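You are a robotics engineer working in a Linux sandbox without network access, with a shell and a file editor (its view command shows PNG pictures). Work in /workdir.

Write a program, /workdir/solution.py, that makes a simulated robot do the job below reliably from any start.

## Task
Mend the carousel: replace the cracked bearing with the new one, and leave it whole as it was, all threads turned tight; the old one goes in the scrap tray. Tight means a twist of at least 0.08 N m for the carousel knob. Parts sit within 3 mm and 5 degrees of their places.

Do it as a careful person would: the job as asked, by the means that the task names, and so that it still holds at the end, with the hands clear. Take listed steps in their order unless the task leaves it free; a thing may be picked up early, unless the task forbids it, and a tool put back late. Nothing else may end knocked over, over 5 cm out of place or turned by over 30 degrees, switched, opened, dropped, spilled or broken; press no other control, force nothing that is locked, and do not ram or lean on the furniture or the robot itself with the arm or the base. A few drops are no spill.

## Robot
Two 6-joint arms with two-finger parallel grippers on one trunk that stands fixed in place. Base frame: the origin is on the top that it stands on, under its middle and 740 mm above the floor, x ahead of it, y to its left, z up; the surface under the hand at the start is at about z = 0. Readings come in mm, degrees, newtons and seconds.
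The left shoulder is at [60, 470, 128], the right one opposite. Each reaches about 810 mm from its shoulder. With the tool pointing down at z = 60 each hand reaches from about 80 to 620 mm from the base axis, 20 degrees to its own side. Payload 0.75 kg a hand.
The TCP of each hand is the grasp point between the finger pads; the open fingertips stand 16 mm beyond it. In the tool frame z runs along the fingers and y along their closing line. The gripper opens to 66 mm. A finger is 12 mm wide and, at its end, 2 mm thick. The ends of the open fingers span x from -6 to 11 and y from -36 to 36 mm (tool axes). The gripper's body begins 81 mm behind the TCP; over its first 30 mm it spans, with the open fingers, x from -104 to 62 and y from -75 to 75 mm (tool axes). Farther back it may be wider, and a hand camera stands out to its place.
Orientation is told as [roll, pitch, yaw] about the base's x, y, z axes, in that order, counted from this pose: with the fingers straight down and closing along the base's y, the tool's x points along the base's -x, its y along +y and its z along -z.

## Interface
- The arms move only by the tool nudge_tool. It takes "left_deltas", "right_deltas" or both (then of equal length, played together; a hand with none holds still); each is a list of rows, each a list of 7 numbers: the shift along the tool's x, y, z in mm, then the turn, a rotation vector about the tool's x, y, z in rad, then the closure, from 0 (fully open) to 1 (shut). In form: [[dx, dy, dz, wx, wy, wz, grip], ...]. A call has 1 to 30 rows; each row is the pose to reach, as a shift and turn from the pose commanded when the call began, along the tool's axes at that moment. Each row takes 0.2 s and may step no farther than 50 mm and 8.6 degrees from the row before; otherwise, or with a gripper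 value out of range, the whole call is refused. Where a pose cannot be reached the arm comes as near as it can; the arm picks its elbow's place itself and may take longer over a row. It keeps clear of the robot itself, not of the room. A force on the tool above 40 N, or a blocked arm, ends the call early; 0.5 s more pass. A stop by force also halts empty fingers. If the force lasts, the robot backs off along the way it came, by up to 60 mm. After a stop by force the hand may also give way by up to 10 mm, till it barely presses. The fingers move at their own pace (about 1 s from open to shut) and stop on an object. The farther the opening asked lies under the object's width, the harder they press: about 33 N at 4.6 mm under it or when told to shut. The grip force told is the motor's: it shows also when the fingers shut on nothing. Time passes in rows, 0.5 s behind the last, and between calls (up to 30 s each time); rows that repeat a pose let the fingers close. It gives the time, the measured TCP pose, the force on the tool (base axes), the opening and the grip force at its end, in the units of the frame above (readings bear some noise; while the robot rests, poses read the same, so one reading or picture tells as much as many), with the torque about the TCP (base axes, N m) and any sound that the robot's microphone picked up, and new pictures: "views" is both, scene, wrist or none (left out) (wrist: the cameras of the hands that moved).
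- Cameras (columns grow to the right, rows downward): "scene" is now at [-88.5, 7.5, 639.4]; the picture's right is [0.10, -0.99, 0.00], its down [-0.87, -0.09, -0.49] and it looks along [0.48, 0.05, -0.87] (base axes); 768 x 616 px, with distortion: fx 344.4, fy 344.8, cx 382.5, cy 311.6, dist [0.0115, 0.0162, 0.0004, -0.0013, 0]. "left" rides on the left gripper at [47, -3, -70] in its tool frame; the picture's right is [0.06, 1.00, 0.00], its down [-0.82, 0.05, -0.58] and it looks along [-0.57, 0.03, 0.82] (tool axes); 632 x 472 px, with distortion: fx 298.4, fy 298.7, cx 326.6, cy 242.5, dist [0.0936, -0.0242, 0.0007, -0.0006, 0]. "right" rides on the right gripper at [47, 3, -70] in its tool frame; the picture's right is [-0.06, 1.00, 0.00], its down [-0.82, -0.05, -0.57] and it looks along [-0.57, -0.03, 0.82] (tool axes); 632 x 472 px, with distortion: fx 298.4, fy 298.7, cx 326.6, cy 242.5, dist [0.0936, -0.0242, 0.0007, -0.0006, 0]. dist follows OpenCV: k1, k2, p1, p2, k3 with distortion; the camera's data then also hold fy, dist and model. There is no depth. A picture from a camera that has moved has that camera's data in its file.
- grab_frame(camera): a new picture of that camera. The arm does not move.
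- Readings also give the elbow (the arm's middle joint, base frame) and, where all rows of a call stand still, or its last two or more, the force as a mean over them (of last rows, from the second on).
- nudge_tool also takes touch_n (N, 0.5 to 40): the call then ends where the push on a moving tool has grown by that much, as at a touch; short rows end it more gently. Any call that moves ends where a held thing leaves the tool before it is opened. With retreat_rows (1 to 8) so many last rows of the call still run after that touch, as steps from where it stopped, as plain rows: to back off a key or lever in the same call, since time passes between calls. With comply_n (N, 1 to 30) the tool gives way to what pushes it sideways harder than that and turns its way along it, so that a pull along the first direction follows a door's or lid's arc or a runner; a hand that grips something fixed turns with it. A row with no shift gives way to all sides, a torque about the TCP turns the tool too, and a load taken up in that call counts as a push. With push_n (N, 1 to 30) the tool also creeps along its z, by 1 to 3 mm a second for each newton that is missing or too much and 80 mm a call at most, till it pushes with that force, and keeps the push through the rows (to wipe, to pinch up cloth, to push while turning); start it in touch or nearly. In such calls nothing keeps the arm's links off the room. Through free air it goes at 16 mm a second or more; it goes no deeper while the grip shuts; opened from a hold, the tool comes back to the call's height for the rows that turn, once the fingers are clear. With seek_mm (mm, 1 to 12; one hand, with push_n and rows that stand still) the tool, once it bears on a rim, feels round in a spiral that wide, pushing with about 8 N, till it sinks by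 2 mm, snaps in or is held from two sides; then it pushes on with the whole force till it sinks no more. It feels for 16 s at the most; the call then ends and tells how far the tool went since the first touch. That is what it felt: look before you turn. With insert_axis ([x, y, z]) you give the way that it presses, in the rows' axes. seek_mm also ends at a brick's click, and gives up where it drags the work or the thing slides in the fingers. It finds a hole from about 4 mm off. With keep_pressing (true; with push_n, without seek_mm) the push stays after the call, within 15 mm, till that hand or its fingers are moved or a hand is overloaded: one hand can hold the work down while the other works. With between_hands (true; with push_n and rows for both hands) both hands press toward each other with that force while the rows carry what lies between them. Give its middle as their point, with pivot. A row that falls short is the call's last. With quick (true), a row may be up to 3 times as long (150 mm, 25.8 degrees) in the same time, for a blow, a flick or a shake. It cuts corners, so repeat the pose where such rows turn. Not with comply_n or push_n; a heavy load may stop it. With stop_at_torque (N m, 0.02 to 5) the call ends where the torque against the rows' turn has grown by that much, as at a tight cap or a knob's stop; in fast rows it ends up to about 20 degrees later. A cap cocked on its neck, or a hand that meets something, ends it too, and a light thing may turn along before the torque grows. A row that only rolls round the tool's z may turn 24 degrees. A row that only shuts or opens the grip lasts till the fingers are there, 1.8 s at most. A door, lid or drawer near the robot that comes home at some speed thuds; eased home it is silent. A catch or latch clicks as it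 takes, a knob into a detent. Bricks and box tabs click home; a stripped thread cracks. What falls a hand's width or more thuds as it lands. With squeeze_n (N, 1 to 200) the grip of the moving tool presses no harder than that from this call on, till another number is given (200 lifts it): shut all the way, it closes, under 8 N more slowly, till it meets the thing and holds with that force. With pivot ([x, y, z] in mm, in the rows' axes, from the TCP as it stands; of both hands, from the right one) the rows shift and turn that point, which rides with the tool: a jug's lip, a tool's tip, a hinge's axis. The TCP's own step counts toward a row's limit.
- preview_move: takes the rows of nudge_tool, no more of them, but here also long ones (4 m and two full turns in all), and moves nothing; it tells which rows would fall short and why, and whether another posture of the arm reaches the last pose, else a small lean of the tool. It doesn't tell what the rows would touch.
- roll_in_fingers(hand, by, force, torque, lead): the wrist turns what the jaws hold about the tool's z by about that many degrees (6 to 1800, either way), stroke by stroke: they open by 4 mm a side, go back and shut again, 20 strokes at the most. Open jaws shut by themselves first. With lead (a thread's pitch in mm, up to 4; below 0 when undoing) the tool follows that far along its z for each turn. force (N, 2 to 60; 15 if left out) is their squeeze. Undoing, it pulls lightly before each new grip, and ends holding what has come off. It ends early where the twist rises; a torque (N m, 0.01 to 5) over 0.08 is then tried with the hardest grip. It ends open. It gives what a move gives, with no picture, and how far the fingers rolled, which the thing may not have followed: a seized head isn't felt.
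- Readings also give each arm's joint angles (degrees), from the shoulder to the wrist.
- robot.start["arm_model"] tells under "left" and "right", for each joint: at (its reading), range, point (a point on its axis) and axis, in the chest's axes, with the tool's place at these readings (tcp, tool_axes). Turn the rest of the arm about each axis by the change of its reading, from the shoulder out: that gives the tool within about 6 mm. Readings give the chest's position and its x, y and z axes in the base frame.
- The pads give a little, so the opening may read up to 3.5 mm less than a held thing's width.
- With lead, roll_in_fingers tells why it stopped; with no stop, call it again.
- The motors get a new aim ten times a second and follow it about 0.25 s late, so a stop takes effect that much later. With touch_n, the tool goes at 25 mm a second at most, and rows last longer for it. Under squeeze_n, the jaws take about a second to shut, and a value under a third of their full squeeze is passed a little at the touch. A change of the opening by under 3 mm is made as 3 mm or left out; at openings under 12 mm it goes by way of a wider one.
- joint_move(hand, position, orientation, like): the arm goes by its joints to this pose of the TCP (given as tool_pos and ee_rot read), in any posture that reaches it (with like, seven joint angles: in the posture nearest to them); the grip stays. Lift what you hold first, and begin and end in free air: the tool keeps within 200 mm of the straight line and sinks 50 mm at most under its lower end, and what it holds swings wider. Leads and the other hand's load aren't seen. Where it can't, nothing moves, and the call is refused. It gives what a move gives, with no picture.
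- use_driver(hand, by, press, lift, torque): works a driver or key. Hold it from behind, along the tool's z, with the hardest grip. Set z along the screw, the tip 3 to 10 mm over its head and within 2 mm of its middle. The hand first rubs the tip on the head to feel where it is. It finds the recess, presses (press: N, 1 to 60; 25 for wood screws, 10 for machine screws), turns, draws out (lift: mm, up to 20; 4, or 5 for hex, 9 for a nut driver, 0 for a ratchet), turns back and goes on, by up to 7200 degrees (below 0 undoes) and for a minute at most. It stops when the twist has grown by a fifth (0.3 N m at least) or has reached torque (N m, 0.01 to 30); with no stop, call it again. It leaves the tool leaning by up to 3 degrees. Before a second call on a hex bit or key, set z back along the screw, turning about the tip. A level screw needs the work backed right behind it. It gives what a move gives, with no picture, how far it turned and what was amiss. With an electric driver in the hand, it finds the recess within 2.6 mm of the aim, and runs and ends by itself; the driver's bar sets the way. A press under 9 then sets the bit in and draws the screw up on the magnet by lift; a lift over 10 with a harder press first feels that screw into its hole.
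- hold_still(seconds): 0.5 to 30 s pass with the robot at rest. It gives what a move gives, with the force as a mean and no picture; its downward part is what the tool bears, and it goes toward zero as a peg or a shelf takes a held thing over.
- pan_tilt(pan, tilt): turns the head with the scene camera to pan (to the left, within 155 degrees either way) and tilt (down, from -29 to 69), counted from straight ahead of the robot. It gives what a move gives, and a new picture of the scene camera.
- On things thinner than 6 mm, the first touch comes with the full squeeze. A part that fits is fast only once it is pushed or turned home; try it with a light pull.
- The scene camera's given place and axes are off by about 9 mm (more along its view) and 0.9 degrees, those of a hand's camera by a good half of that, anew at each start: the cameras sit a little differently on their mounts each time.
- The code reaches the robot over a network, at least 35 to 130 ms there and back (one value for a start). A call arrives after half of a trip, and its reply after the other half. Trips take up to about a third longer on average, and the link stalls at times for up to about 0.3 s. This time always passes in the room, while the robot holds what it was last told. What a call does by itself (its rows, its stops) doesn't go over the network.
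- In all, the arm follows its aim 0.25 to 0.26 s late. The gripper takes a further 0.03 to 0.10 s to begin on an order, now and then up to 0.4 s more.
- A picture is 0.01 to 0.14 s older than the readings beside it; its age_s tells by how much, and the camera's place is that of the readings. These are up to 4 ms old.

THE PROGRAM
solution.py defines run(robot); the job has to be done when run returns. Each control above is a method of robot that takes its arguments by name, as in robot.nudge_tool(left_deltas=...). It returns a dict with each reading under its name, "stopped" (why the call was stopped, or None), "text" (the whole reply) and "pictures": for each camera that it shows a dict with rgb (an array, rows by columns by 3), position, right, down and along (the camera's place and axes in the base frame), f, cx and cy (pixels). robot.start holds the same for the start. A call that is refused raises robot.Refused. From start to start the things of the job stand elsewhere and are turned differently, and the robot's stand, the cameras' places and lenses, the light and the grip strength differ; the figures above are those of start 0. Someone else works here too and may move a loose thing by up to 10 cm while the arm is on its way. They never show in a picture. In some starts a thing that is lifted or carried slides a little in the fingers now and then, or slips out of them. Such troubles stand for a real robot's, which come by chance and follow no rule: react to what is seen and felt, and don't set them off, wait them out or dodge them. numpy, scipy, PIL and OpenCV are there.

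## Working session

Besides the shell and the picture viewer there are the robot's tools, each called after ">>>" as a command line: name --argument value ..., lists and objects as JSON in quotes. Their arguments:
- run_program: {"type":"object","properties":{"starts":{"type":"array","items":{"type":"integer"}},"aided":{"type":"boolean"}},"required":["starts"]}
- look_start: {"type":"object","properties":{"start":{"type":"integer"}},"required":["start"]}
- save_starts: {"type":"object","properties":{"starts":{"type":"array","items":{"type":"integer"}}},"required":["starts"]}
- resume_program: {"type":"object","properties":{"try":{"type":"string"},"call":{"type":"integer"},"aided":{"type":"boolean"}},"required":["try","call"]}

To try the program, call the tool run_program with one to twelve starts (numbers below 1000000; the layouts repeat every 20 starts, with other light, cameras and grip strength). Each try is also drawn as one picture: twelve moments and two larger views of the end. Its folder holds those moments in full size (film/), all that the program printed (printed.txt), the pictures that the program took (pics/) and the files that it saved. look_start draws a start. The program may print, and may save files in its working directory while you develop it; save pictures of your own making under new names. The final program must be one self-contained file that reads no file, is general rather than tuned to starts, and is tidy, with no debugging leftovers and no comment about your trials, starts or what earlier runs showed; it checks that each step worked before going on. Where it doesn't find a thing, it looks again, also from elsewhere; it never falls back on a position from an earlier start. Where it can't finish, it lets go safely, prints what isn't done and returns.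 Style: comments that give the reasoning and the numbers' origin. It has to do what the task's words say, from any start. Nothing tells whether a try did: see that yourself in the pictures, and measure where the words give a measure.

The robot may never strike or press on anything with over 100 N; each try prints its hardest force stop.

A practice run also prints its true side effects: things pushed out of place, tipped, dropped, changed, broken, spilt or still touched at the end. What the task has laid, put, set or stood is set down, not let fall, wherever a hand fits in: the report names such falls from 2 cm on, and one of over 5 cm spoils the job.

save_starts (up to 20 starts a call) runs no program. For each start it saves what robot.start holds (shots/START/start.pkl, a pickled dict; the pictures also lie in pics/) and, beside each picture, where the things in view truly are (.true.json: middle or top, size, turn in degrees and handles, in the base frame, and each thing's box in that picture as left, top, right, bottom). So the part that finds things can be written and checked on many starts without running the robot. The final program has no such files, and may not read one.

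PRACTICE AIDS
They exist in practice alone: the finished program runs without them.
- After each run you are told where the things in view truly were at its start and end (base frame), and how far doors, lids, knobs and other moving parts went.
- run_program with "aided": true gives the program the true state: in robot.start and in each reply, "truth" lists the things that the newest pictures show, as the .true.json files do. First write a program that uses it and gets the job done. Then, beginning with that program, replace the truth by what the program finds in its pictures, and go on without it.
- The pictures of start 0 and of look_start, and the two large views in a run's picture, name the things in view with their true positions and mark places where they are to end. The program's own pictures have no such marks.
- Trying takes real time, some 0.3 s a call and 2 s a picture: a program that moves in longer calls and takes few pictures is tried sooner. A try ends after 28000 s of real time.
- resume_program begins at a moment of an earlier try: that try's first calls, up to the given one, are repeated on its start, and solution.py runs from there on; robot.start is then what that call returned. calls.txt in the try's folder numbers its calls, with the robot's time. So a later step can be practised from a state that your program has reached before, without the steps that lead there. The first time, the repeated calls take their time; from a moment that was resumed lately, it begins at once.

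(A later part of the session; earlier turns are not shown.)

```bash
cd /workdir; python3 -c "
import json
for i in range(20):
    d=json.load(open(f'shots/{i}/pics/000_scene.true.json'))
    print('---',i)
    L=d if isinstance(d,list) else d.get('things',d)
    for t in L: print('  ',{k:v for k,v in t.items() if k!='box'})
"
```

```text
--- 0
   {'name': 'new bearing', 'centre': [239.0, -128.0, 8.0], 'size': [36.0, 36.0, 16.0], 'yaw': -87.0, 'tilt': 0, 'foot_top_z': [0.0, 16.0]}
   {'name': 'ring dish', 'centre': [300.0, 150.0, 63.0], 'size': [130.0, 130.0, 30.0], 'yaw': -90.0, 'tilt': 0, 'foot_top_z': [48.0, 78.0]}
   {'name': 'earring disc', 'centre': [300.0, 150.0, 124.0], 'size': [113.0, 113.0, 24.0], 'yaw': -90.0, 'tilt': 0, 'foot_top_z': [112.0, 136.0]}
   {'name': 'walnut collar', 'centre': [300.0, 150.0, 142.0], 'size': [28.0, 28.0, 12.0], 'yaw': -90.0, 'tilt': 0, 'foot_top_z': [136.0, 148.0]}
   {'name': 'carousel knob', 'centre': [300.0, 150.0, 162.0], 'size': [27.0, 27.0, 26.0], 'yaw': -90.0, 'tilt': 0, 'foot_top_z': [149.0, 175.0]}
   {'name': 'scrap', 'top': [354.0, -14.0, 4.0], 'size': [112.0, 82.0], 'yaw': 162.0}
   {'name': 'scrap tray', 'centre': [354.0, -14.0, 15.0], 'size': [120.0, 90.0, 30.0], 'yaw': 162.0, 'tilt': 0, 'foot_top_z': [0.0, 30.0]}
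   {'name': 'marble carousel base', 'centre': [300.0, 150.0, 79.0], 'size': [150.0, 150.0, 158.0], 'yaw': -90.0, 'tilt': 0, 'foot_top_z': [0.0, 158.0]}
   {'name': 'leaflet', 'centre': [590.0, 154.0, 133.0], 'size': [420.0, 193.0, 265.0], 'yaw': -95.0, 'tilt': 0, 'foot_top_z': [0.0, 265.0]}
--- 1
   {'name': 'new bearing', 'centre': [290.0, -34.0, 8.0], 'size': [36.0, 36.0, 16.0], 'yaw': 26.0, 'tilt': 0, 'foot_top_z': [0.0, 16.0]}
   {'name': 'ring dish', 'centre': [300.0, 100.0, 63.0], 'size': [130.0, 130.0, 30.0], 'yaw': -90.0, 'tilt': 0, 'foot_top_z': [48.0, 78.0]}
   {'name': 'earring disc', 'centre': [300.0, 100.0, 124.0], 'size': [113.0, 113.0, 24.0], 'yaw': -90.0, 'tilt': 0, 'foot_top_z': [112.0, 136.0]}
   {'name': 'walnut collar', 'centre': [300.0, 100.0, 142.0], 'size': [28.0, 28.0, 12.0], 'yaw': -90.0, 'tilt': 0, 'foot_top_z': [136.0, 148.0]}
   {'name': 'carousel knob', 'centre': [300.0, 100.0, 162.0], 'size': [27.0, 27.0, 26.0], 'yaw': -90.0, 'tilt': 0, 'foot_top_z': [149.0, 175.0]}
   {'name': 'scrap', 'top': [306.0, -177.0, 4.0], 'size': [112.0, 82.0], 'yaw': -72.0}
   {'name': 'marble carousel base', 'centre': [300.0, 100.0, 79.0], 'size': [150.0, 150.0, 158.0], 'yaw': -90.0, 'tilt': 0, 'foot_top_z': [0.0, 158.0]}
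   {'name': 'scrap tray', 'centre': [306.0, -177.0, 15.0], 'size': [120.0, 90.0, 30.0], 'yaw': -72.0, 'tilt': 0, 'foot_top_z': [0.0, 30.0]}
   {'name': 'leaflet', 'centre': [536.0, 149.0, 133.0], 'size': [420.0, 193.0, 265.0], 'yaw': -94.0, 'tilt': 0, 'foot_top_z': [0.0, 265.0]}
--- 2
   {'name': 'new bearing', 'centre': [338.0, 22.0, 8.0], 'size': [36.0, 36.0, 16.0], 'yaw': -17.0, 'tilt': 0, 'foot_top_z': [0.0, 16.0]}
   {'name': 'ring dish', 'centre': [250.0, 150.0, 63.0], 'size': [130.0, 130.0, 30.0], 'yaw': -90.0, 'tilt': 0, 'foot_top_z': [48.0, 78.0]}
   {'name': 'earring disc', 'centre': [250.0, 150.0, 124.0], 'size': [113.0, 113.0, 24.0], 'yaw': -90.0, 'tilt': 0, 'foot_top_z': [112.0, 136.0]}
   {'name': 'walnut collar', 'centre': [250.0, 150.0, 142.0], 'size': [28.0, 28.0, 12.0], 'yaw': -90.0, 'tilt': 0, 'foot_top_z': [136.0, 148.0]}
   {'name': 'carousel knob', 'centre': [250.0, 150.0, 162.0], 'size': [27.0, 27.0, 26.0], 'yaw': -90.0, 'tilt': 0, 'foot_top_z': [149.0, 175.0]}
   {'name': 'scrap', 'top': [196.0, -132.0, 4.0], 'size': [112.0, 82.0], 'yaw': 135.0}
   {'name': 'leaflet', 'centre': [526.0, 248.0, 133.0], 'size': [420.0, 193.0, 265.0], 'yaw': -92.0, 'tilt': 0, 'foot_top_z': [0.0, 265.0]}
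   {'name': 'marble carousel base', 'centre': [250.0, 150.0, 79.0], 'size': [150.0, 150.0, 158.0], 'yaw': -90.0, 'tilt': 0, 'foot_top_z': [0.0, 158.0]}
   {'name': 'ball of yarn', 'centre': [590.0, -410.0, 39.0], 'size': [155.0, 82.0, 78.0], 'yaw': -78.0, 'tilt': 0, 'foot_top_z': [0.0, 78.0]}
--- 3
   {'name': 'new bearing', 'centre': [273.0, -37.0, 8.0], 'size': [36.0, 36.0, 16.0], 'yaw': 97.0, 'tilt': 0, 'foot_top_z': [0.0, 16.0]}
   {'name': 'ring dish', 'centre': [300.0, 100.0, 63.0], 'size': [130.0, 130.0, 30.0], 'yaw': -90.0, 'tilt': 0, 'foot_top_z': [48.0, 78.0]}
   {'name': 'earring disc', 'centre': [300.0, 100.0, 124.0], 'size': [113.0, 113.0, 24.0], 'yaw': -90.0, 'tilt': 0, 'foot_top_z': [112.0, 136.0]}
   {'name': 'walnut collar', 'centre': [300.0, 100.0, 142.0], 'size': [28.0, 28.0, 12.0], 'yaw': -90.0, 'tilt': 0, 'foot_top_z': [136.0, 148.0]}
   {'name': 'carousel knob', 'centre': [300.0, 100.0, 162.0], 'size': [27.0, 27.0, 26.0], 'yaw': -90.0, 'tilt': 0, 'foot_top_z': [149.0, 175.0]}
   {'name': 'scrap', 'top': [446.0, -117.0, 4.0], 'size': [112.0, 82.0], 'yaw': -103.0}
   {'name': 'marble carousel base', 'centre': [300.0, 100.0, 79.0], 'size': [150.0, 150.0, 158.0], 'yaw': -90.0, 'tilt': 0, 'foot_top_z': [0.0, 158.0]}
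   {'name': 'leaflet', 'centre': [558.0, 202.0, 133.0], 'size': [420.0, 193.0, 265.0], 'yaw': -83.0, 'tilt': 0, 'foot_top_z': [0.0, 265.0]}
   {'name': 'scrap tray', 'centre': [446.0, -117.0, 15.0], 'size': [120.0, 90.0, 30.0], 'yaw': -103.0, 'tilt': 0, 'foot_top_z': [0.0, 30.0]}
--- 4
   {'name': 'new bearing', 'centre': [95.0, -120.0, 8.0], 'size': [36.0, 36.0, 16.0], 'yaw': 8.0, 'tilt': 0, 'foot_top_z': [0.0, 16.0]}
   {'name': 'ring dish', 'centre': [200.0, 50.0, 63.0], 'size': [130.0, 130.0, 30.0], 'yaw': -90.0, 'tilt': 0, 'foot_top_z': [48.0, 78.0]}
   {'name': 'earring disc', 'centre': [200.0, 50.0, 124.0], 'size': [113.0, 113.0, 24.0], 'yaw': -90.0, 'tilt': 0, 'foot_top_z': [112.0, 136.0]}
   {'name': 'walnut collar', 'centre': [200.0, 50.0, 142.0], 'size': [28.0, 28.0, 12.0], 'yaw': -90.0, 'tilt': 0, 'foot_top_z': [136.0, 148.0]}
   {'name': 'carousel knob', 'centre': [200.0, 50.0, 162.0], 'size': [27.0, 27.0, 26.0], 'yaw': -90.0, 'tilt': 0, 'foot_top_z': [149.0, 175.0]}
   {'name': 'scrap', 'top': [247.0, -132.0, 4.0], 'size': [112.0, 82.0], 'yaw': -15.0}
   {'name': 'leaflet', 'centre': [448.0, 47.0, 133.0], 'size': [420.0, 193.0, 265.0], 'yaw': -92.0, 'tilt': 0, 'foot_top_z': [0.0, 265.0]}
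   {'name': 'scrap tray', 'centre': [247.0, -132.0, 15.0], 'size': [120.0, 90.0, 30.0], 'yaw': -15.0, 'tilt': 0, 'foot_top_z': [0.0, 30.0]}
   {'name': 'marble carousel base', 'centre': [200.0, 50.0, 79.0], 'size': [150.0, 150.0, 158.0], 'yaw': -90.0, 'tilt': 0, 'foot_top_z': [0.0, 158.0]}
--- 5
   {'name': 'new bearing', 'centre': [230.0, -18.0, 8.0], 'size': [36.0, 36.0, 16.0], 'yaw': -137.0, 'tilt': 0, 'foot_top_z': [0.0, 16.0]}
   {'name': 'ring dish', 'centre': [250.0, 100.0, 63.0], 'size': [130.0, 130.0, 30.0], 'yaw': -90.0, 'tilt': 0, 'foot_top_z': [48.0, 78.0]}
   {'name': 'earring disc', 'centre': [250.0, 100.0, 124.0], 'size': [113.0, 113.0, 24.0], 'yaw': -90.0, 'tilt': 0, 'foot_top_z': [112.0, 136.0]}
   {'name': 'walnut collar', 'centre': [250.0, 100.0, 142.0], 'size': [28.0, 28.0, 12.0], 'yaw': -90.0, 'tilt': 0, 'foot_top_z': [136.0, 148.0]}
   {'name': 'carousel knob', 'centre': [250.0, 100.0, 162.0], 'size': [27.0, 27.0, 26.0], 'yaw': -90.0, 'tilt': 0, 'foot_top_z': [149.0, 175.0]}
   {'name': 'scrap', 'top': [344.0, -162.0, 4.0], 'size': [112.0, 82.0], 'yaw': -106.0}
   {'name': 'leaflet', 'centre': [502.0, 211.0, 133.0], 'size': [420.0, 193.0, 265.0], 'yaw': -99.0, 'tilt': 0, 'foot_top_z': [0.0, 265.0]}
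   {'name': 'scrap tray', 'centre': [344.0, -162.0, 15.0], 'size': [120.0, 90.0, 30.0], 'yaw': -106.0, 'tilt': 0, 'foot_top_z': [0.0, 30.0]}
   {'name': 'marble carousel base', 'centre': [250.0, 100.0, 79.0], 'size': [150.0, 150.0, 158.0], 'yaw': -90.0, 'tilt': 0, 'foot_top_z': [0.0, 158.0]}
--- 6
   {'name': 'new bearing', 'centre': [288.0, -287.0, 8.0], 'size': [36.0, 36.0, 16.0], 'yaw': 45.0, 'tilt': 0, 'foot_top_z': [0.0, 16.0]}
   {'name': 'ring dish', 'centre': [250.0, 0.0, 63.0], 'size': [130.0, 130.0, 30.0], 'yaw': -90.0, 'tilt': 0, 'foot_top_z': [48.0, 78.0]}
   {'name': 'earring disc', 'centre': [250.0, 0.0, 124.0], 'size': [113.0, 113.0, 24.0], 'yaw': -90.0, 'tilt': 0, 'foot_top_z': [112.0, 136.0]}
   {'name': 'walnut collar', 'centre': [250.0, 0.0, 142.0], 'size': [28.0, 28.0, 12.0], 'yaw': -90.0, 'tilt': 0, 'foot_top_z': [136.0, 148.0]}
   {'name': 'carousel knob', 'centre': [250.0, 0.0, 162.0], 'size': [27.0, 27.0, 26.0], 'yaw': -90.0, 'tilt': 0, 'foot_top_z': [149.0, 175.0]}
   {'name': 'scrap', 'top': [260.0, -161.0, 4.0], 'size': [112.0, 82.0], 'yaw': 9.0}
   {'name': 'scrap tray', 'centre': [260.0, -161.0, 15.0], 'size': [120.0, 90.0, 30.0], 'yaw': 9.0, 'tilt': 0, 'foot_top_z': [0.0, 30.0]}
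   {'name': 'thread spool', 'centre': [590.0, 540.0, 22.0], 'size': [28.0, 28.0, 43.0], 'yaw': -90.0, 'tilt': 0, 'foot_top_z': [0.0, 43.0]}
   {'name': 'thread spool', 'centre': [590.0, 600.0, 22.0], 'size': [28.0, 28.0, 43.0], 'yaw': -90.0, 'tilt': 0, 'foot_top_z': [0.0, 43.0]}
   {'name': 'marble carousel base', 'centre': [250.0, 0.0, 79.0], 'size': [150.0, 150.0, 158.0], 'yaw': -90.0, 'tilt': 0, 'foot_top_z': [0.0, 158.0]}
   {'name': 'leaflet', 'centre': [564.0, 55.0, 133.0], 'size': [420.0, 193.0, 265.0], 'yaw': -89.0, 'tilt': 0, 'foot_top_z': [0.0, 265.0]}
--- 7
   {'name': 'new bearing', 'centre': [220.0, -125.0, 8.0], 'size': [36.0, 36.0, 16.0], 'yaw': -8.0, 'tilt': 0, 'foot_top_z': [0.0, 16.0]}
   {'name': 'ring dish', 'centre': [300.0, 150.0, 63.0], 'size': [130.0, 130.0, 30.0], 'yaw': -90.0, 'tilt': 0, 'foot_top_z': [48.0, 78.0]}
   {'name': 'earring disc', 'centre': [300.0, 150.0, 124.0], 'size': [113.0, 113.0, 24.0], 'yaw': -90.0, 'tilt': 0, 'foot_top_z': [112.0, 136.0]}
   {'name': 'walnut collar', 'centre': [300.0, 150.0, 142.0], 'size': [28.0, 28.0, 12.0], 'yaw': -90.0, 'tilt': 0, 'foot_top_z': [136.0, 148.0]}
   {'name': 'carousel knob', 'centre': [300.0, 150.0, 162.0], 'size': [27.0, 27.0, 26.0], 'yaw': -90.0, 'tilt': 0, 'foot_top_z': [149.0, 175.0]}
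   {'name': 'scrap', 'top': [330.0, -55.0, 4.0], 'size': [112.0, 82.0], 'yaw': -68.0}
   {'name': 'scrap tray', 'centre': [330.0, -55.0, 15.0], 'size': [120.0, 90.0, 30.0], 'yaw': -68.0, 'tilt': 0, 'foot_top_z': [0.0, 30.0]}
   {'name': 'marble carousel base', 'centre': [300.0, 150.0, 79.0], 'size': [150.0, 150.0, 158.0], 'yaw': -90.0, 'tilt': 0, 'foot_top_z': [0.0, 158.0]}
   {'name': 'leaflet', 'centre': [606.0, 104.0, 133.0], 'size': [420.0, 193.0, 265.0], 'yaw': -89.0, 'tilt': 0, 'foot_top_z': [0.0, 265.0]}
--- 8
   {'name': 'new bearing', 'centre': [88.0, -200.0, 8.0], 'size': [36.0, 36.0, 16.0], 'yaw': -148.0, 'tilt': 0, 'foot_top_z': [0.0, 16.0]}
   {'name': 'ring dish', 'centre': [250.0, 50.0, 63.0], 'size': [130.0, 130.0, 30.0], 'yaw': -90.0, 'tilt': 0, 'foot_top_z': [48.0, 78.0]}
   {'name': 'earring disc', 'centre': [250.0, 50.0, 124.0], 'size': [113.0, 113.0, 24.0], 'yaw': -90.0, 'tilt': 0, 'foot_top_z': [112.0, 136.0]}
   {'name': 'walnut collar', 'centre': [250.0, 50.0, 142.0], 'size': [28.0, 28.0, 12.0], 'yaw': -90.0, 'tilt': 0, 'foot_top_z': [136.0, 148.0]}
   {'name': 'carousel knob', 'centre': [250.0, 50.0, 162.0], 'size': [27.0, 27.0, 26.0], 'yaw': -90.0, 'tilt': 0, 'foot_top_z': [149.0, 175.0]}
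   {'name': 'scrap', 'top': [314.0, -151.0, 4.0], 'size': [112.0, 82.0], 'yaw': 98.0}
   {'name': 'marble carousel base', 'centre': [250.0, 50.0, 79.0], 'size': [150.0, 150.0, 158.0], 'yaw': -90.0, 'tilt': 0, 'foot_top_z': [0.0, 158.0]}
   {'name': 'scrap tray', 'centre': [314.0, -151.0, 15.0], 'size': [120.0, 90.0, 30.0], 'yaw': 98.0, 'tilt': 0, 'foot_top_z': [0.0, 30.0]}
   {'name': 'leaflet', 'centre': [518.0, 57.0, 133.0], 'size': [420.0, 193.0, 265.0], 'yaw': -80.0, 'tilt': 0, 'foot_top_z': [0.0, 265.0]}
--- 9
   {'name': 'new bearing', 'centre': [276.0, -57.0, 8.0], 'size': [36.0, 36.0, 16.0], 'yaw': -76.0, 'tilt': 0, 'foot_top_z': [0.0, 16.0]}
   {'name': 'ring dish', 'centre': [300.0, 100.0, 63.0], 'size': [130.0, 130.0, 30.0], 'yaw': -90.0, 'tilt': 0, 'foot_top_z': [48.0, 78.0]}
   {'name': 'earring disc', 'centre': [300.0, 100.0, 124.0], 'size': [113.0, 113.0, 24.0], 'yaw': -90.0, 'tilt': 0, 'foot_top_z': [112.0, 136.0]}
   {'name': 'walnut collar', 'centre': [300.0, 100.0, 142.0], 'size': [28.0, 28.0, 12.0], 'yaw': -90.0, 'tilt': 0, 'foot_top_z': [136.0, 148.0]}
   {'name': 'carousel knob', 'centre': [300.0, 100.0, 162.0], 'size': [27.0, 27.0, 26.0], 'yaw': -90.0, 'tilt': 0, 'foot_top_z': [149.0, 175.0]}
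   {'name': 'scrap', 'top': [129.0, -38.0, 4.0], 'size': [112.0, 82.0], 'yaw': 77.0}
   {'name': 'leaflet', 'centre': [495.0, 191.0, 133.0], 'size': [420.0, 193.0, 265.0], 'yaw': -88.0, 'tilt': 0, 'foot_top_z': [0.0, 265.0]}
   {'name': 'marble carousel base', 'centre': [300.0, 100.0, 79.0], 'size': [150.0, 150.0, 158.0], 'yaw': -90.0, 'tilt': 0, 'foot_top_z': [0.0, 158.0]}
   {'name': 'scrap tray', 'centre': [129.0, -38.0, 15.0], 'size': [120.0, 90.0, 30.0], 'yaw': 77.0, 'tilt': 0, 'foot_top_z': [0.0, 30.0]}
--- 10
   {'name': 'new bearing', 'centre': [167.0, -172.0, 8.0], 'size': [36.0, 36.0, 16.0], 'yaw': 136.0, 'tilt': 0, 'foot_top_z': [0.0, 16.0]}
   {'name': 'ring dish', 'centre': [250.0, 50.0, 63.0], 'size': [130.0, 130.0, 30.0], 'yaw': -90.0, 'tilt': 0, 'foot_top_z': [48.0, 78.0]}
   {'name': 'earring disc', 'centre': [250.0, 50.0, 124.0], 'size': [113.0, 113.0, 24.0], 'yaw': -90.0, 'tilt': 0, 'foot_top_z': [112.0, 136.0]}
   {'name': 'walnut collar', 'centre': [250.0, 50.0, 142.0], 'size': [28.0, 28.0, 12.0], 'yaw': -90.0, 'tilt': 0, 'foot_top_z': [136.0, 148.0]}
   {'name': 'carousel knob', 'centre': [250.0, 50.0, 162.0], 'size': [27.0, 27.0, 26.0], 'yaw': -90.0, 'tilt': 0, 'foot_top_z': [149.0, 175.0]}
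   {'name': 'scrap', 'top': [262.0, -114.0, 4.0], 'size': [112.0, 82.0], 'yaw': -99.0}
   {'name': 'marble carousel base', 'centre': [250.0, 50.0, 79.0], 'size': [150.0, 150.0, 158.0], 'yaw': -90.0, 'tilt': 0, 'foot_top_z': [0.0, 158.0]}
   {'name': 'leaflet', 'centre': [471.0, 104.0, 133.0], 'size': [420.0, 193.0, 265.0], 'yaw': -96.0, 'tilt': 0, 'foot_top_z': [0.0, 265.0]}
   {'name': 'scrap tray', 'centre': [262.0, -114.0, 15.0], 'size': [120.0, 90.0, 30.0], 'yaw': -99.0, 'tilt': 0, 'foot_top_z': [0.0, 30.0]}
--- 11
   {'name': 'new bearing', 'centre': [183.0, -63.0, 8.0], 'size': [36.0, 36.0, 16.0], 'yaw': 27.0, 'tilt': 0, 'foot_top_z': [0.0, 16.0]}
   {'name': 'ring dish', 'centre': [250.0, 50.0, 63.0], 'size': [130.0, 130.0, 30.0], 'yaw': -90.0, 'tilt': 0, 'foot_top_z': [48.0, 78.0]}
   {'name': 'earring disc', 'centre': [250.0, 50.0, 124.0], 'size': [113.0, 113.0, 24.0], 'yaw': -90.0, 'tilt': 0, 'foot_top_z': [112.0, 136.0]}
   {'name': 'walnut collar', 'centre': [250.0, 50.0, 142.0], 'size': [28.0, 28.0, 12.0], 'yaw': -90.0, 'tilt': 0, 'foot_top_z': [136.0, 148.0]}
   {'name': 'carousel knob', 'centre': [250.0, 50.0, 162.0], 'size': [27.0, 27.0, 26.0], 'yaw': -90.0, 'tilt': 0, 'foot_top_z': [149.0, 175.0]}
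   {'name': 'scrap', 'top': [188.0, -215.0, 4.0], 'size': [112.0, 82.0], 'yaw': -72.0}
   {'name': 'leaflet', 'centre': [457.0, 154.0, 133.0], 'size': [420.0, 193.0, 265.0], 'yaw': -94.0, 'tilt': 0, 'foot_top_z': [0.0, 265.0]}
   {'name': 'marble carousel base', 'centre': [250.0, 50.0, 79.0], 'size': [150.0, 150.0, 158.0], 'yaw': -90.0, 'tilt': 0, 'foot_top_z': [0.0, 158.0]}
   {'name': 'scrap tray', 'centre': [188.0, -215.0, 15.0], 'size': [120.0, 90.0, 30.0], 'yaw': -72.0, 'tilt': 0, 'foot_top_z': [0.0, 30.0]}
--- 12
   {'name': 'new bearing', 'centre': [201.0, -47.0, 8.0], 'size': [36.0, 36.0, 16.0], 'yaw': 62.0, 'tilt': 0, 'foot_top_z': [0.0, 16.0]}
   {'name': 'ring dish', 'centre': [250.0, 150.0, 63.0], 'size': [130.0, 130.0, 30.0], 'yaw': -90.0, 'tilt': 0, 'foot_top_z': [48.0, 78.0]}
   {'name': 'earring disc', 'centre': [250.0, 150.0, 124.0], 'size': [113.0, 113.0, 24.0], 'yaw': -90.0, 'tilt': 0, 'foot_top_z': [112.0, 136.0]}
   {'name': 'walnut collar', 'centre': [250.0, 150.0, 142.0], 'size': [28.0, 28.0, 12.0], 'yaw': -90.0, 'tilt': 0, 'foot_top_z': [136.0, 148.0]}
   {'name': 'carousel knob', 'centre': [250.0, 150.0, 162.0], 'size': [27.0, 27.0, 26.0], 'yaw': -90.0, 'tilt': 0, 'foot_top_z': [149.0, 175.0]}
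   {'name': 'scrap', 'top': [364.0, -131.0, 4.0], 'size': [112.0, 82.0], 'yaw': -57.0}
   {'name': 'leaflet', 'centre': [556.0, 134.0, 133.0], 'size': [420.0, 193.0, 265.0], 'yaw': -89.0, 'tilt': 0, 'foot_top_z': [0.0, 265.0]}
   {'name': 'marble carousel base', 'centre': [250.0, 150.0, 79.0], 'size': [150.0, 150.0, 158.0], 'yaw': -90.0, 'tilt': 0, 'foot_top_z': [0.0, 158.0]}
   {'name': 'ball of yarn', 'centre': [590.0, -410.0, 39.0], 'size': [155.0, 82.0, 78.0], 'yaw': -78.0, 'tilt': 0, 'foot_top_z': [0.0, 78.0]}
--- 13
   {'name': 'new bearing', 'centre': [329.0, -138.0, 8.0], 'size': [36.0, 36.0, 16.0], 'yaw': -89.0, 'tilt': 0, 'foot_top_z': [0.0, 16.0]}
   {'name': 'ring dish', 'centre': [300.0, 150.0, 63.0], 'size': [130.0, 130.0, 30.0], 'yaw': -90.0, 'tilt': 0, 'foot_top_z': [48.0, 78.0]}
   {'name': 'earring disc', 'centre': [300.0, 150.0, 124.0], 'size': [113.0, 113.0, 24.0], 'yaw': -90.0, 'tilt': 0, 'foot_top_z': [112.0, 136.0]}
   {'name': 'walnut collar', 'centre': [300.0, 150.0, 142.0], 'size': [28.0, 28.0, 12.0], 'yaw': -90.0, 'tilt': 0, 'foot_top_z': [136.0, 148.0]}
   {'name': 'carousel knob', 'centre': [300.0, 150.0, 162.0], 'size': [27.0, 27.0, 26.0], 'yaw': -90.0, 'tilt': 0, 'foot_top_z': [149.0, 175.0]}
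   {'name': 'scrap', 'top': [290.0, -26.0, 4.0], 'size': [112.0, 82.0], 'yaw': -53.0}
   {'name': 'marble carousel base', 'centre': [300.0, 150.0, 79.0], 'size': [150.0, 150.0, 158.0], 'yaw': -90.0, 'tilt': 0, 'foot_top_z': [0.0, 158.0]}
   {'name': 'scrap tray', 'centre': [290.0, -26.0, 15.0], 'size': [120.0, 90.0, 30.0], 'yaw': -53.0, 'tilt': 0, 'foot_top_z': [0.0, 30.0]}
   {'name': 'leaflet', 'centre': [592.0, 187.0, 133.0], 'size': [420.0, 193.0, 265.0], 'yaw': -84.0, 'tilt': 0, 'foot_top_z': [0.0, 265.0]}
   {'name': 'ball of yarn', 'centre': [640.0, -410.0, 39.0], 'size': [155.0, 82.0, 78.0], 'yaw': -78.0, 'tilt': 0, 'foot_top_z': [0.0, 78.0]}
--- 14
   {'name': 'new bearing', 'centre': [157.0, -72.0, 8.0], 'size': [36.0, 36.0, 16.0], 'yaw': 58.0, 'tilt': 0, 'foot_top_z': [0.0, 16.0]}
   {'name': 'ring dish', 'centre': [300.0, 50.0, 63.0], 'size': [130.0, 130.0, 30.0], 'yaw': -90.0, 'tilt': 0, 'foot_top_z': [48.0, 78.0]}
   {'name': 'earring disc', 'centre': [300.0, 50.0, 124.0], 'size': [113.0, 113.0, 24.0], 'yaw': -90.0, 'tilt': 0, 'foot_top_z': [112.0, 136.0]}
   {'name': 'walnut collar', 'centre': [300.0, 50.0, 142.0], 'size': [28.0, 28.0, 12.0], 'yaw': -90.0, 'tilt': 0, 'foot_top_z': [136.0, 148.0]}
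   {'name': 'carousel knob', 'centre': [300.0, 50.0, 162.0], 'size': [27.0, 27.0, 26.0], 'yaw': -90.0, 'tilt': 0, 'foot_top_z': [149.0, 175.0]}
   {'name': 'scrap', 'top': [268.0, -105.0, 4.0], 'size': [112.0, 82.0], 'yaw': -6.0}
   {'name': 'scrap tray', 'centre': [268.0, -105.0, 15.0], 'size': [120.0, 90.0, 30.0], 'yaw': -6.0, 'tilt': 0, 'foot_top_z': [0.0, 30.0]}
   {'name': 'marble carousel base', 'centre': [300.0, 50.0, 79.0], 'size': [150.0, 150.0, 158.0], 'yaw': -90.0, 'tilt': 0, 'foot_top_z': [0.0, 158.0]}
   {'name': 'leaflet', 'centre': [538.0, -13.0, 133.0], 'size': [420.0, 193.0, 265.0], 'yaw': -90.0, 'tilt': 0, 'foot_top_z': [0.0, 265.0]}
--- 15
   {'name': 'new bearing', 'centre': [180.0, 54.0, 8.0], 'size': [36.0, 36.0, 16.0], 'yaw': 144.0, 'tilt': 0, 'foot_top_z': [0.0, 16.0]}
   {'name': 'ring dish', 'centre': [300.0, 150.0, 63.0], 'size': [130.0, 130.0, 30.0], 'yaw': -90.0, 'tilt': 0, 'foot_top_z': [48.0, 78.0]}
   {'name': 'earring disc', 'centre': [300.0, 150.0, 124.0], 'size': [113.0, 113.0, 24.0], 'yaw': -90.0, 'tilt': 0, 'foot_top_z': [112.0, 136.0]}
   {'name': 'walnut collar', 'centre': [300.0, 150.0, 142.0], 'size': [28.0, 28.0, 12.0], 'yaw': -90.0, 'tilt': 0, 'foot_top_z': [136.0, 148.0]}
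   {'name': 'carousel knob', 'centre': [300.0, 150.0, 162.0], 'size': [27.0, 27.0, 26.0], 'yaw': -90.0, 'tilt': 0, 'foot_top_z': [149.0, 175.0]}
   {'name': 'scrap', 'top': [206.0, -100.0, 4.0], 'size': [112.0, 82.0], 'yaw': -56.0}
   {'name': 'marble carousel base', 'centre': [300.0, 150.0, 79.0], 'size': [150.0, 150.0, 158.0], 'yaw': -90.0, 'tilt': 0, 'foot_top_z': [0.0, 158.0]}
   {'name': 'leaflet', 'centre': [501.0, 28.0, 133.0], 'size': [420.0, 193.0, 265.0], 'yaw': -90.0, 'tilt': 0, 'foot_top_z': [0.0, 265.0]}
   {'name': 'ball of yarn', 'centre': [640.0, -410.0, 39.0], 'size': [155.0, 82.0, 78.0], 'yaw': -78.0, 'tilt': 0, 'foot_top_z': [0.0, 78.0]}
--- 16
   {'name': 'new bearing', 'centre': [144.0, -10.0, 8.0], 'size': [36.0, 36.0, 16.0], 'yaw': -45.0, 'tilt': 0, 'foot_top_z': [0.0, 16.0]}
   {'name': 'ring dish', 'centre': [150.0, 150.0, 63.0], 'size': [130.0, 130.0, 30.0], 'yaw': -90.0, 'tilt': 0, 'foot_top_z': [48.0, 78.0]}
   {'name': 'earring disc', 'centre': [150.0, 150.0, 124.0], 'size': [113.0, 113.0, 24.0], 'yaw': -90.0, 'tilt': 0, 'foot_top_z': [112.0, 136.0]}
   {'name': 'walnut collar', 'centre': [150.0, 150.0, 142.0], 'size': [28.0, 28.0, 12.0], 'yaw': -90.0, 'tilt': 0, 'foot_top_z': [136.0, 148.0]}
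   {'name': 'carousel knob', 'centre': [150.0, 150.0, 162.0], 'size': [27.0, 27.0, 26.0], 'yaw': -90.0, 'tilt': 0, 'foot_top_z': [149.0, 175.0]}
   {'name': 'scrap', 'top': [158.0, -139.0, 4.0], 'size': [112.0, 82.0], 'yaw': -80.0}
   {'name': 'leaflet', 'centre': [417.0, 164.0, 133.0], 'size': [420.0, 193.0, 265.0], 'yaw': -93.0, 'tilt': 0, 'foot_top_z': [0.0, 265.0]}
   {'name': 'ball of yarn', 'centre': [490.0, -410.0, 39.0], 'size': [155.0, 82.0, 78.0], 'yaw': -78.0, 'tilt': 0, 'foot_top_z': [0.0, 78.0]}
   {'name': 'marble carousel base', 'centre': [150.0, 150.0, 79.0], 'size': [150.0, 150.0, 158.0], 'yaw': -90.0, 'tilt': 0, 'foot_top_z': [0.0, 158.0]}
--- 17
   {'name': 'new bearing', 'centre': [165.0, -66.0, 8.0], 'size': [36.0, 36.0, 16.0], 'yaw': -59.0, 'tilt': 0, 'foot_top_z': [0.0, 16.0]}
   {'name': 'ring dish', 'centre': [200.0, 100.0, 63.0], 'size': [130.0, 130.0, 30.0], 'yaw': -90.0, 'tilt': 0, 'foot_top_z': [48.0, 78.0]}
   {'name': 'earring disc', 'centre': [200.0, 100.0, 124.0], 'size': [113.0, 113.0, 24.0], 'yaw': -90.0, 'tilt': 0, 'foot_top_z': [112.0, 136.0]}
   {'name': 'walnut collar', 'centre': [200.0, 100.0, 142.0], 'size': [28.0, 28.0, 12.0], 'yaw': -90.0, 'tilt': 0, 'foot_top_z': [136.0, 148.0]}
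   {'name': 'carousel knob', 'centre': [200.0, 100.0, 162.0], 'size': [27.0, 27.0, 26.0], 'yaw': -90.0, 'tilt': 0, 'foot_top_z': [149.0, 175.0]}
   {'name': 'scrap', 'top': [280.0, -106.0, 4.0], 'size': [112.0, 82.0], 'yaw': -90.0}
   {'name': 'leaflet', 'centre': [460.0, -19.0, 133.0], 'size': [420.0, 193.0, 265.0], 'yaw': -87.0, 'tilt': 0, 'foot_top_z': [0.0, 265.0]}
   {'name': 'scrap tray', 'centre': [280.0, -106.0, 15.0], 'size': [120.0, 90.0, 30.0], 'yaw': -90.0, 'tilt': 0, 'foot_top_z': [0.0, 30.0]}
   {'name': 'marble carousel base', 'centre': [200.0, 100.0, 79.0], 'size': [150.0, 150.0, 158.0], 'yaw': -90.0, 'tilt': 0, 'foot_top_z': [0.0, 158.0]}
--- 18
   {'name': 'new bearing', 'centre': [259.0, -68.0, 8.0], 'size': [36.0, 36.0, 16.0], 'yaw': -65.0, 'tilt': 0, 'foot_top_z': [0.0, 16.0]}
   {'name': 'ring dish', 'centre': [300.0, 50.0, 63.0], 'size': [130.0, 130.0, 30.0], 'yaw': -90.0, 'tilt': 0, 'foot_top_z': [48.0, 78.0]}
   {'name': 'earring disc', 'centre': [300.0, 50.0, 124.0], 'size': [113.0, 113.0, 24.0], 'yaw': -90.0, 'tilt': 0, 'foot_top_z': [112.0, 136.0]}
   {'name': 'walnut collar', 'centre': [300.0, 50.0, 142.0], 'size': [28.0, 28.0, 12.0], 'yaw': -90.0, 'tilt': 0, 'foot_top_z': [136.0, 148.0]}
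   {'name': 'carousel knob', 'centre': [300.0, 50.0, 162.0], 'size': [27.0, 27.0, 26.0], 'yaw': -90.0, 'tilt': 0, 'foot_top_z': [149.0, 175.0]}
   {'name': 'scrap', 'top': [350.0, -210.0, 4.0], 'size': [112.0, 82.0], 'yaw': -109.0}
   {'name': 'marble carousel base', 'centre': [300.0, 50.0, 79.0], 'size': [150.0, 150.0, 158.0], 'yaw': -90.0, 'tilt': 0, 'foot_top_z': [0.0, 158.0]}
   {'name': 'scrap tray', 'centre': [350.0, -210.0, 15.0], 'size': [120.0, 90.0, 30.0], 'yaw': -109.0, 'tilt': 0, 'foot_top_z': [0.0, 30.0]}
   {'name': 'leaflet', 'centre': [582.0, -41.0, 133.0], 'size': [420.0, 193.0, 265.0], 'yaw': -86.0, 'tilt': 0, 'foot_top_z': [0.0, 265.0]}
--- 19
   {'name': 'new bearing', 'centre': [375.0, -28.0, 8.0], 'size': [36.0, 36.0, 16.0], 'yaw': 131.0, 'tilt': 0, 'foot_top_z': [0.0, 16.0]}
   {'name': 'ring dish', 'centre': [300.0, 100.0, 63.0], 'size': [130.0, 130.0, 30.0], 'yaw': -90.0, 'tilt': 0, 'foot_top_z': [48.0, 78.0]}
   {'name': 'earring disc', 'centre': [300.0, 100.0, 124.0], 'size': [113.0, 113.0, 24.0], 'yaw': -90.0, 'tilt': 0, 'foot_top_z': [112.0, 136.0]}
   {'name': 'walnut collar', 'centre': [300.0, 100.0, 142.0], 'size': [28.0, 28.0, 12.0], 'yaw': -90.0, 'tilt': 0, 'foot_top_z': [136.0, 148.0]}
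   {'name': 'carousel knob', 'centre': [300.0, 100.0, 162.0], 'size': [27.0, 27.0, 26.0], 'yaw': -90.0, 'tilt': 0, 'foot_top_z': [149.0, 175.0]}
   {'name': 'scrap', 'top': [376.0, -130.0, 4.0], 'size': [112.0, 82.0], 'yaw': 167.0}
   {'name': 'marble carousel base', 'centre': [300.0, 100.0, 79.0], 'size': [150.0, 150.0, 158.0], 'yaw': -90.0, 'tilt': 0, 'foot_top_z': [0.0, 158.0]}
   {'name': 'scrap tray', 'centre': [376.0, -130.0, 15.0], 'size': [120.0, 90.0, 30.0], 'yaw': 167.0, 'tilt': 0, 'foot_top_z': [0.0, 30.0]}
   {'name': 'leaflet', 'centre': [574.0, 85.0, 133.0], 'size': [420.0, 193.0, 265.0], 'yaw': -86.0, 'tilt': 0, 'foot_top_z': [0.0, 265.0]}
```

```bash
cd /workdir; mkdir -p v; python3 -c "
import cv2, numpy as np
for g in range(4):
    ims=[cv2.imread(f'shots/{i}/pics/000_scene.png') for i in range(g*6,min(20,g*6+6))]
    while len(ims)<6: ims.append(ims[0]*0)
    m=np.vstack([np.hstack(ims[:3]),np.hstack(ims[3:])])
    cv2.imwrite(f'v/m{g}.png',cv2.resize(m,None,fx=0.85,fy=0.85,interpolation=cv2.INTER_AREA))
im=cv2.imread('shots/0/pics/000_scene.png')
cv2.imwrite('v/leaf0.png',cv2.resize(im[60:340,240:500],None,fx=5,fy=5,interpolation=cv2.INTER_CUBIC))
"
```

```text
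(no output)
```

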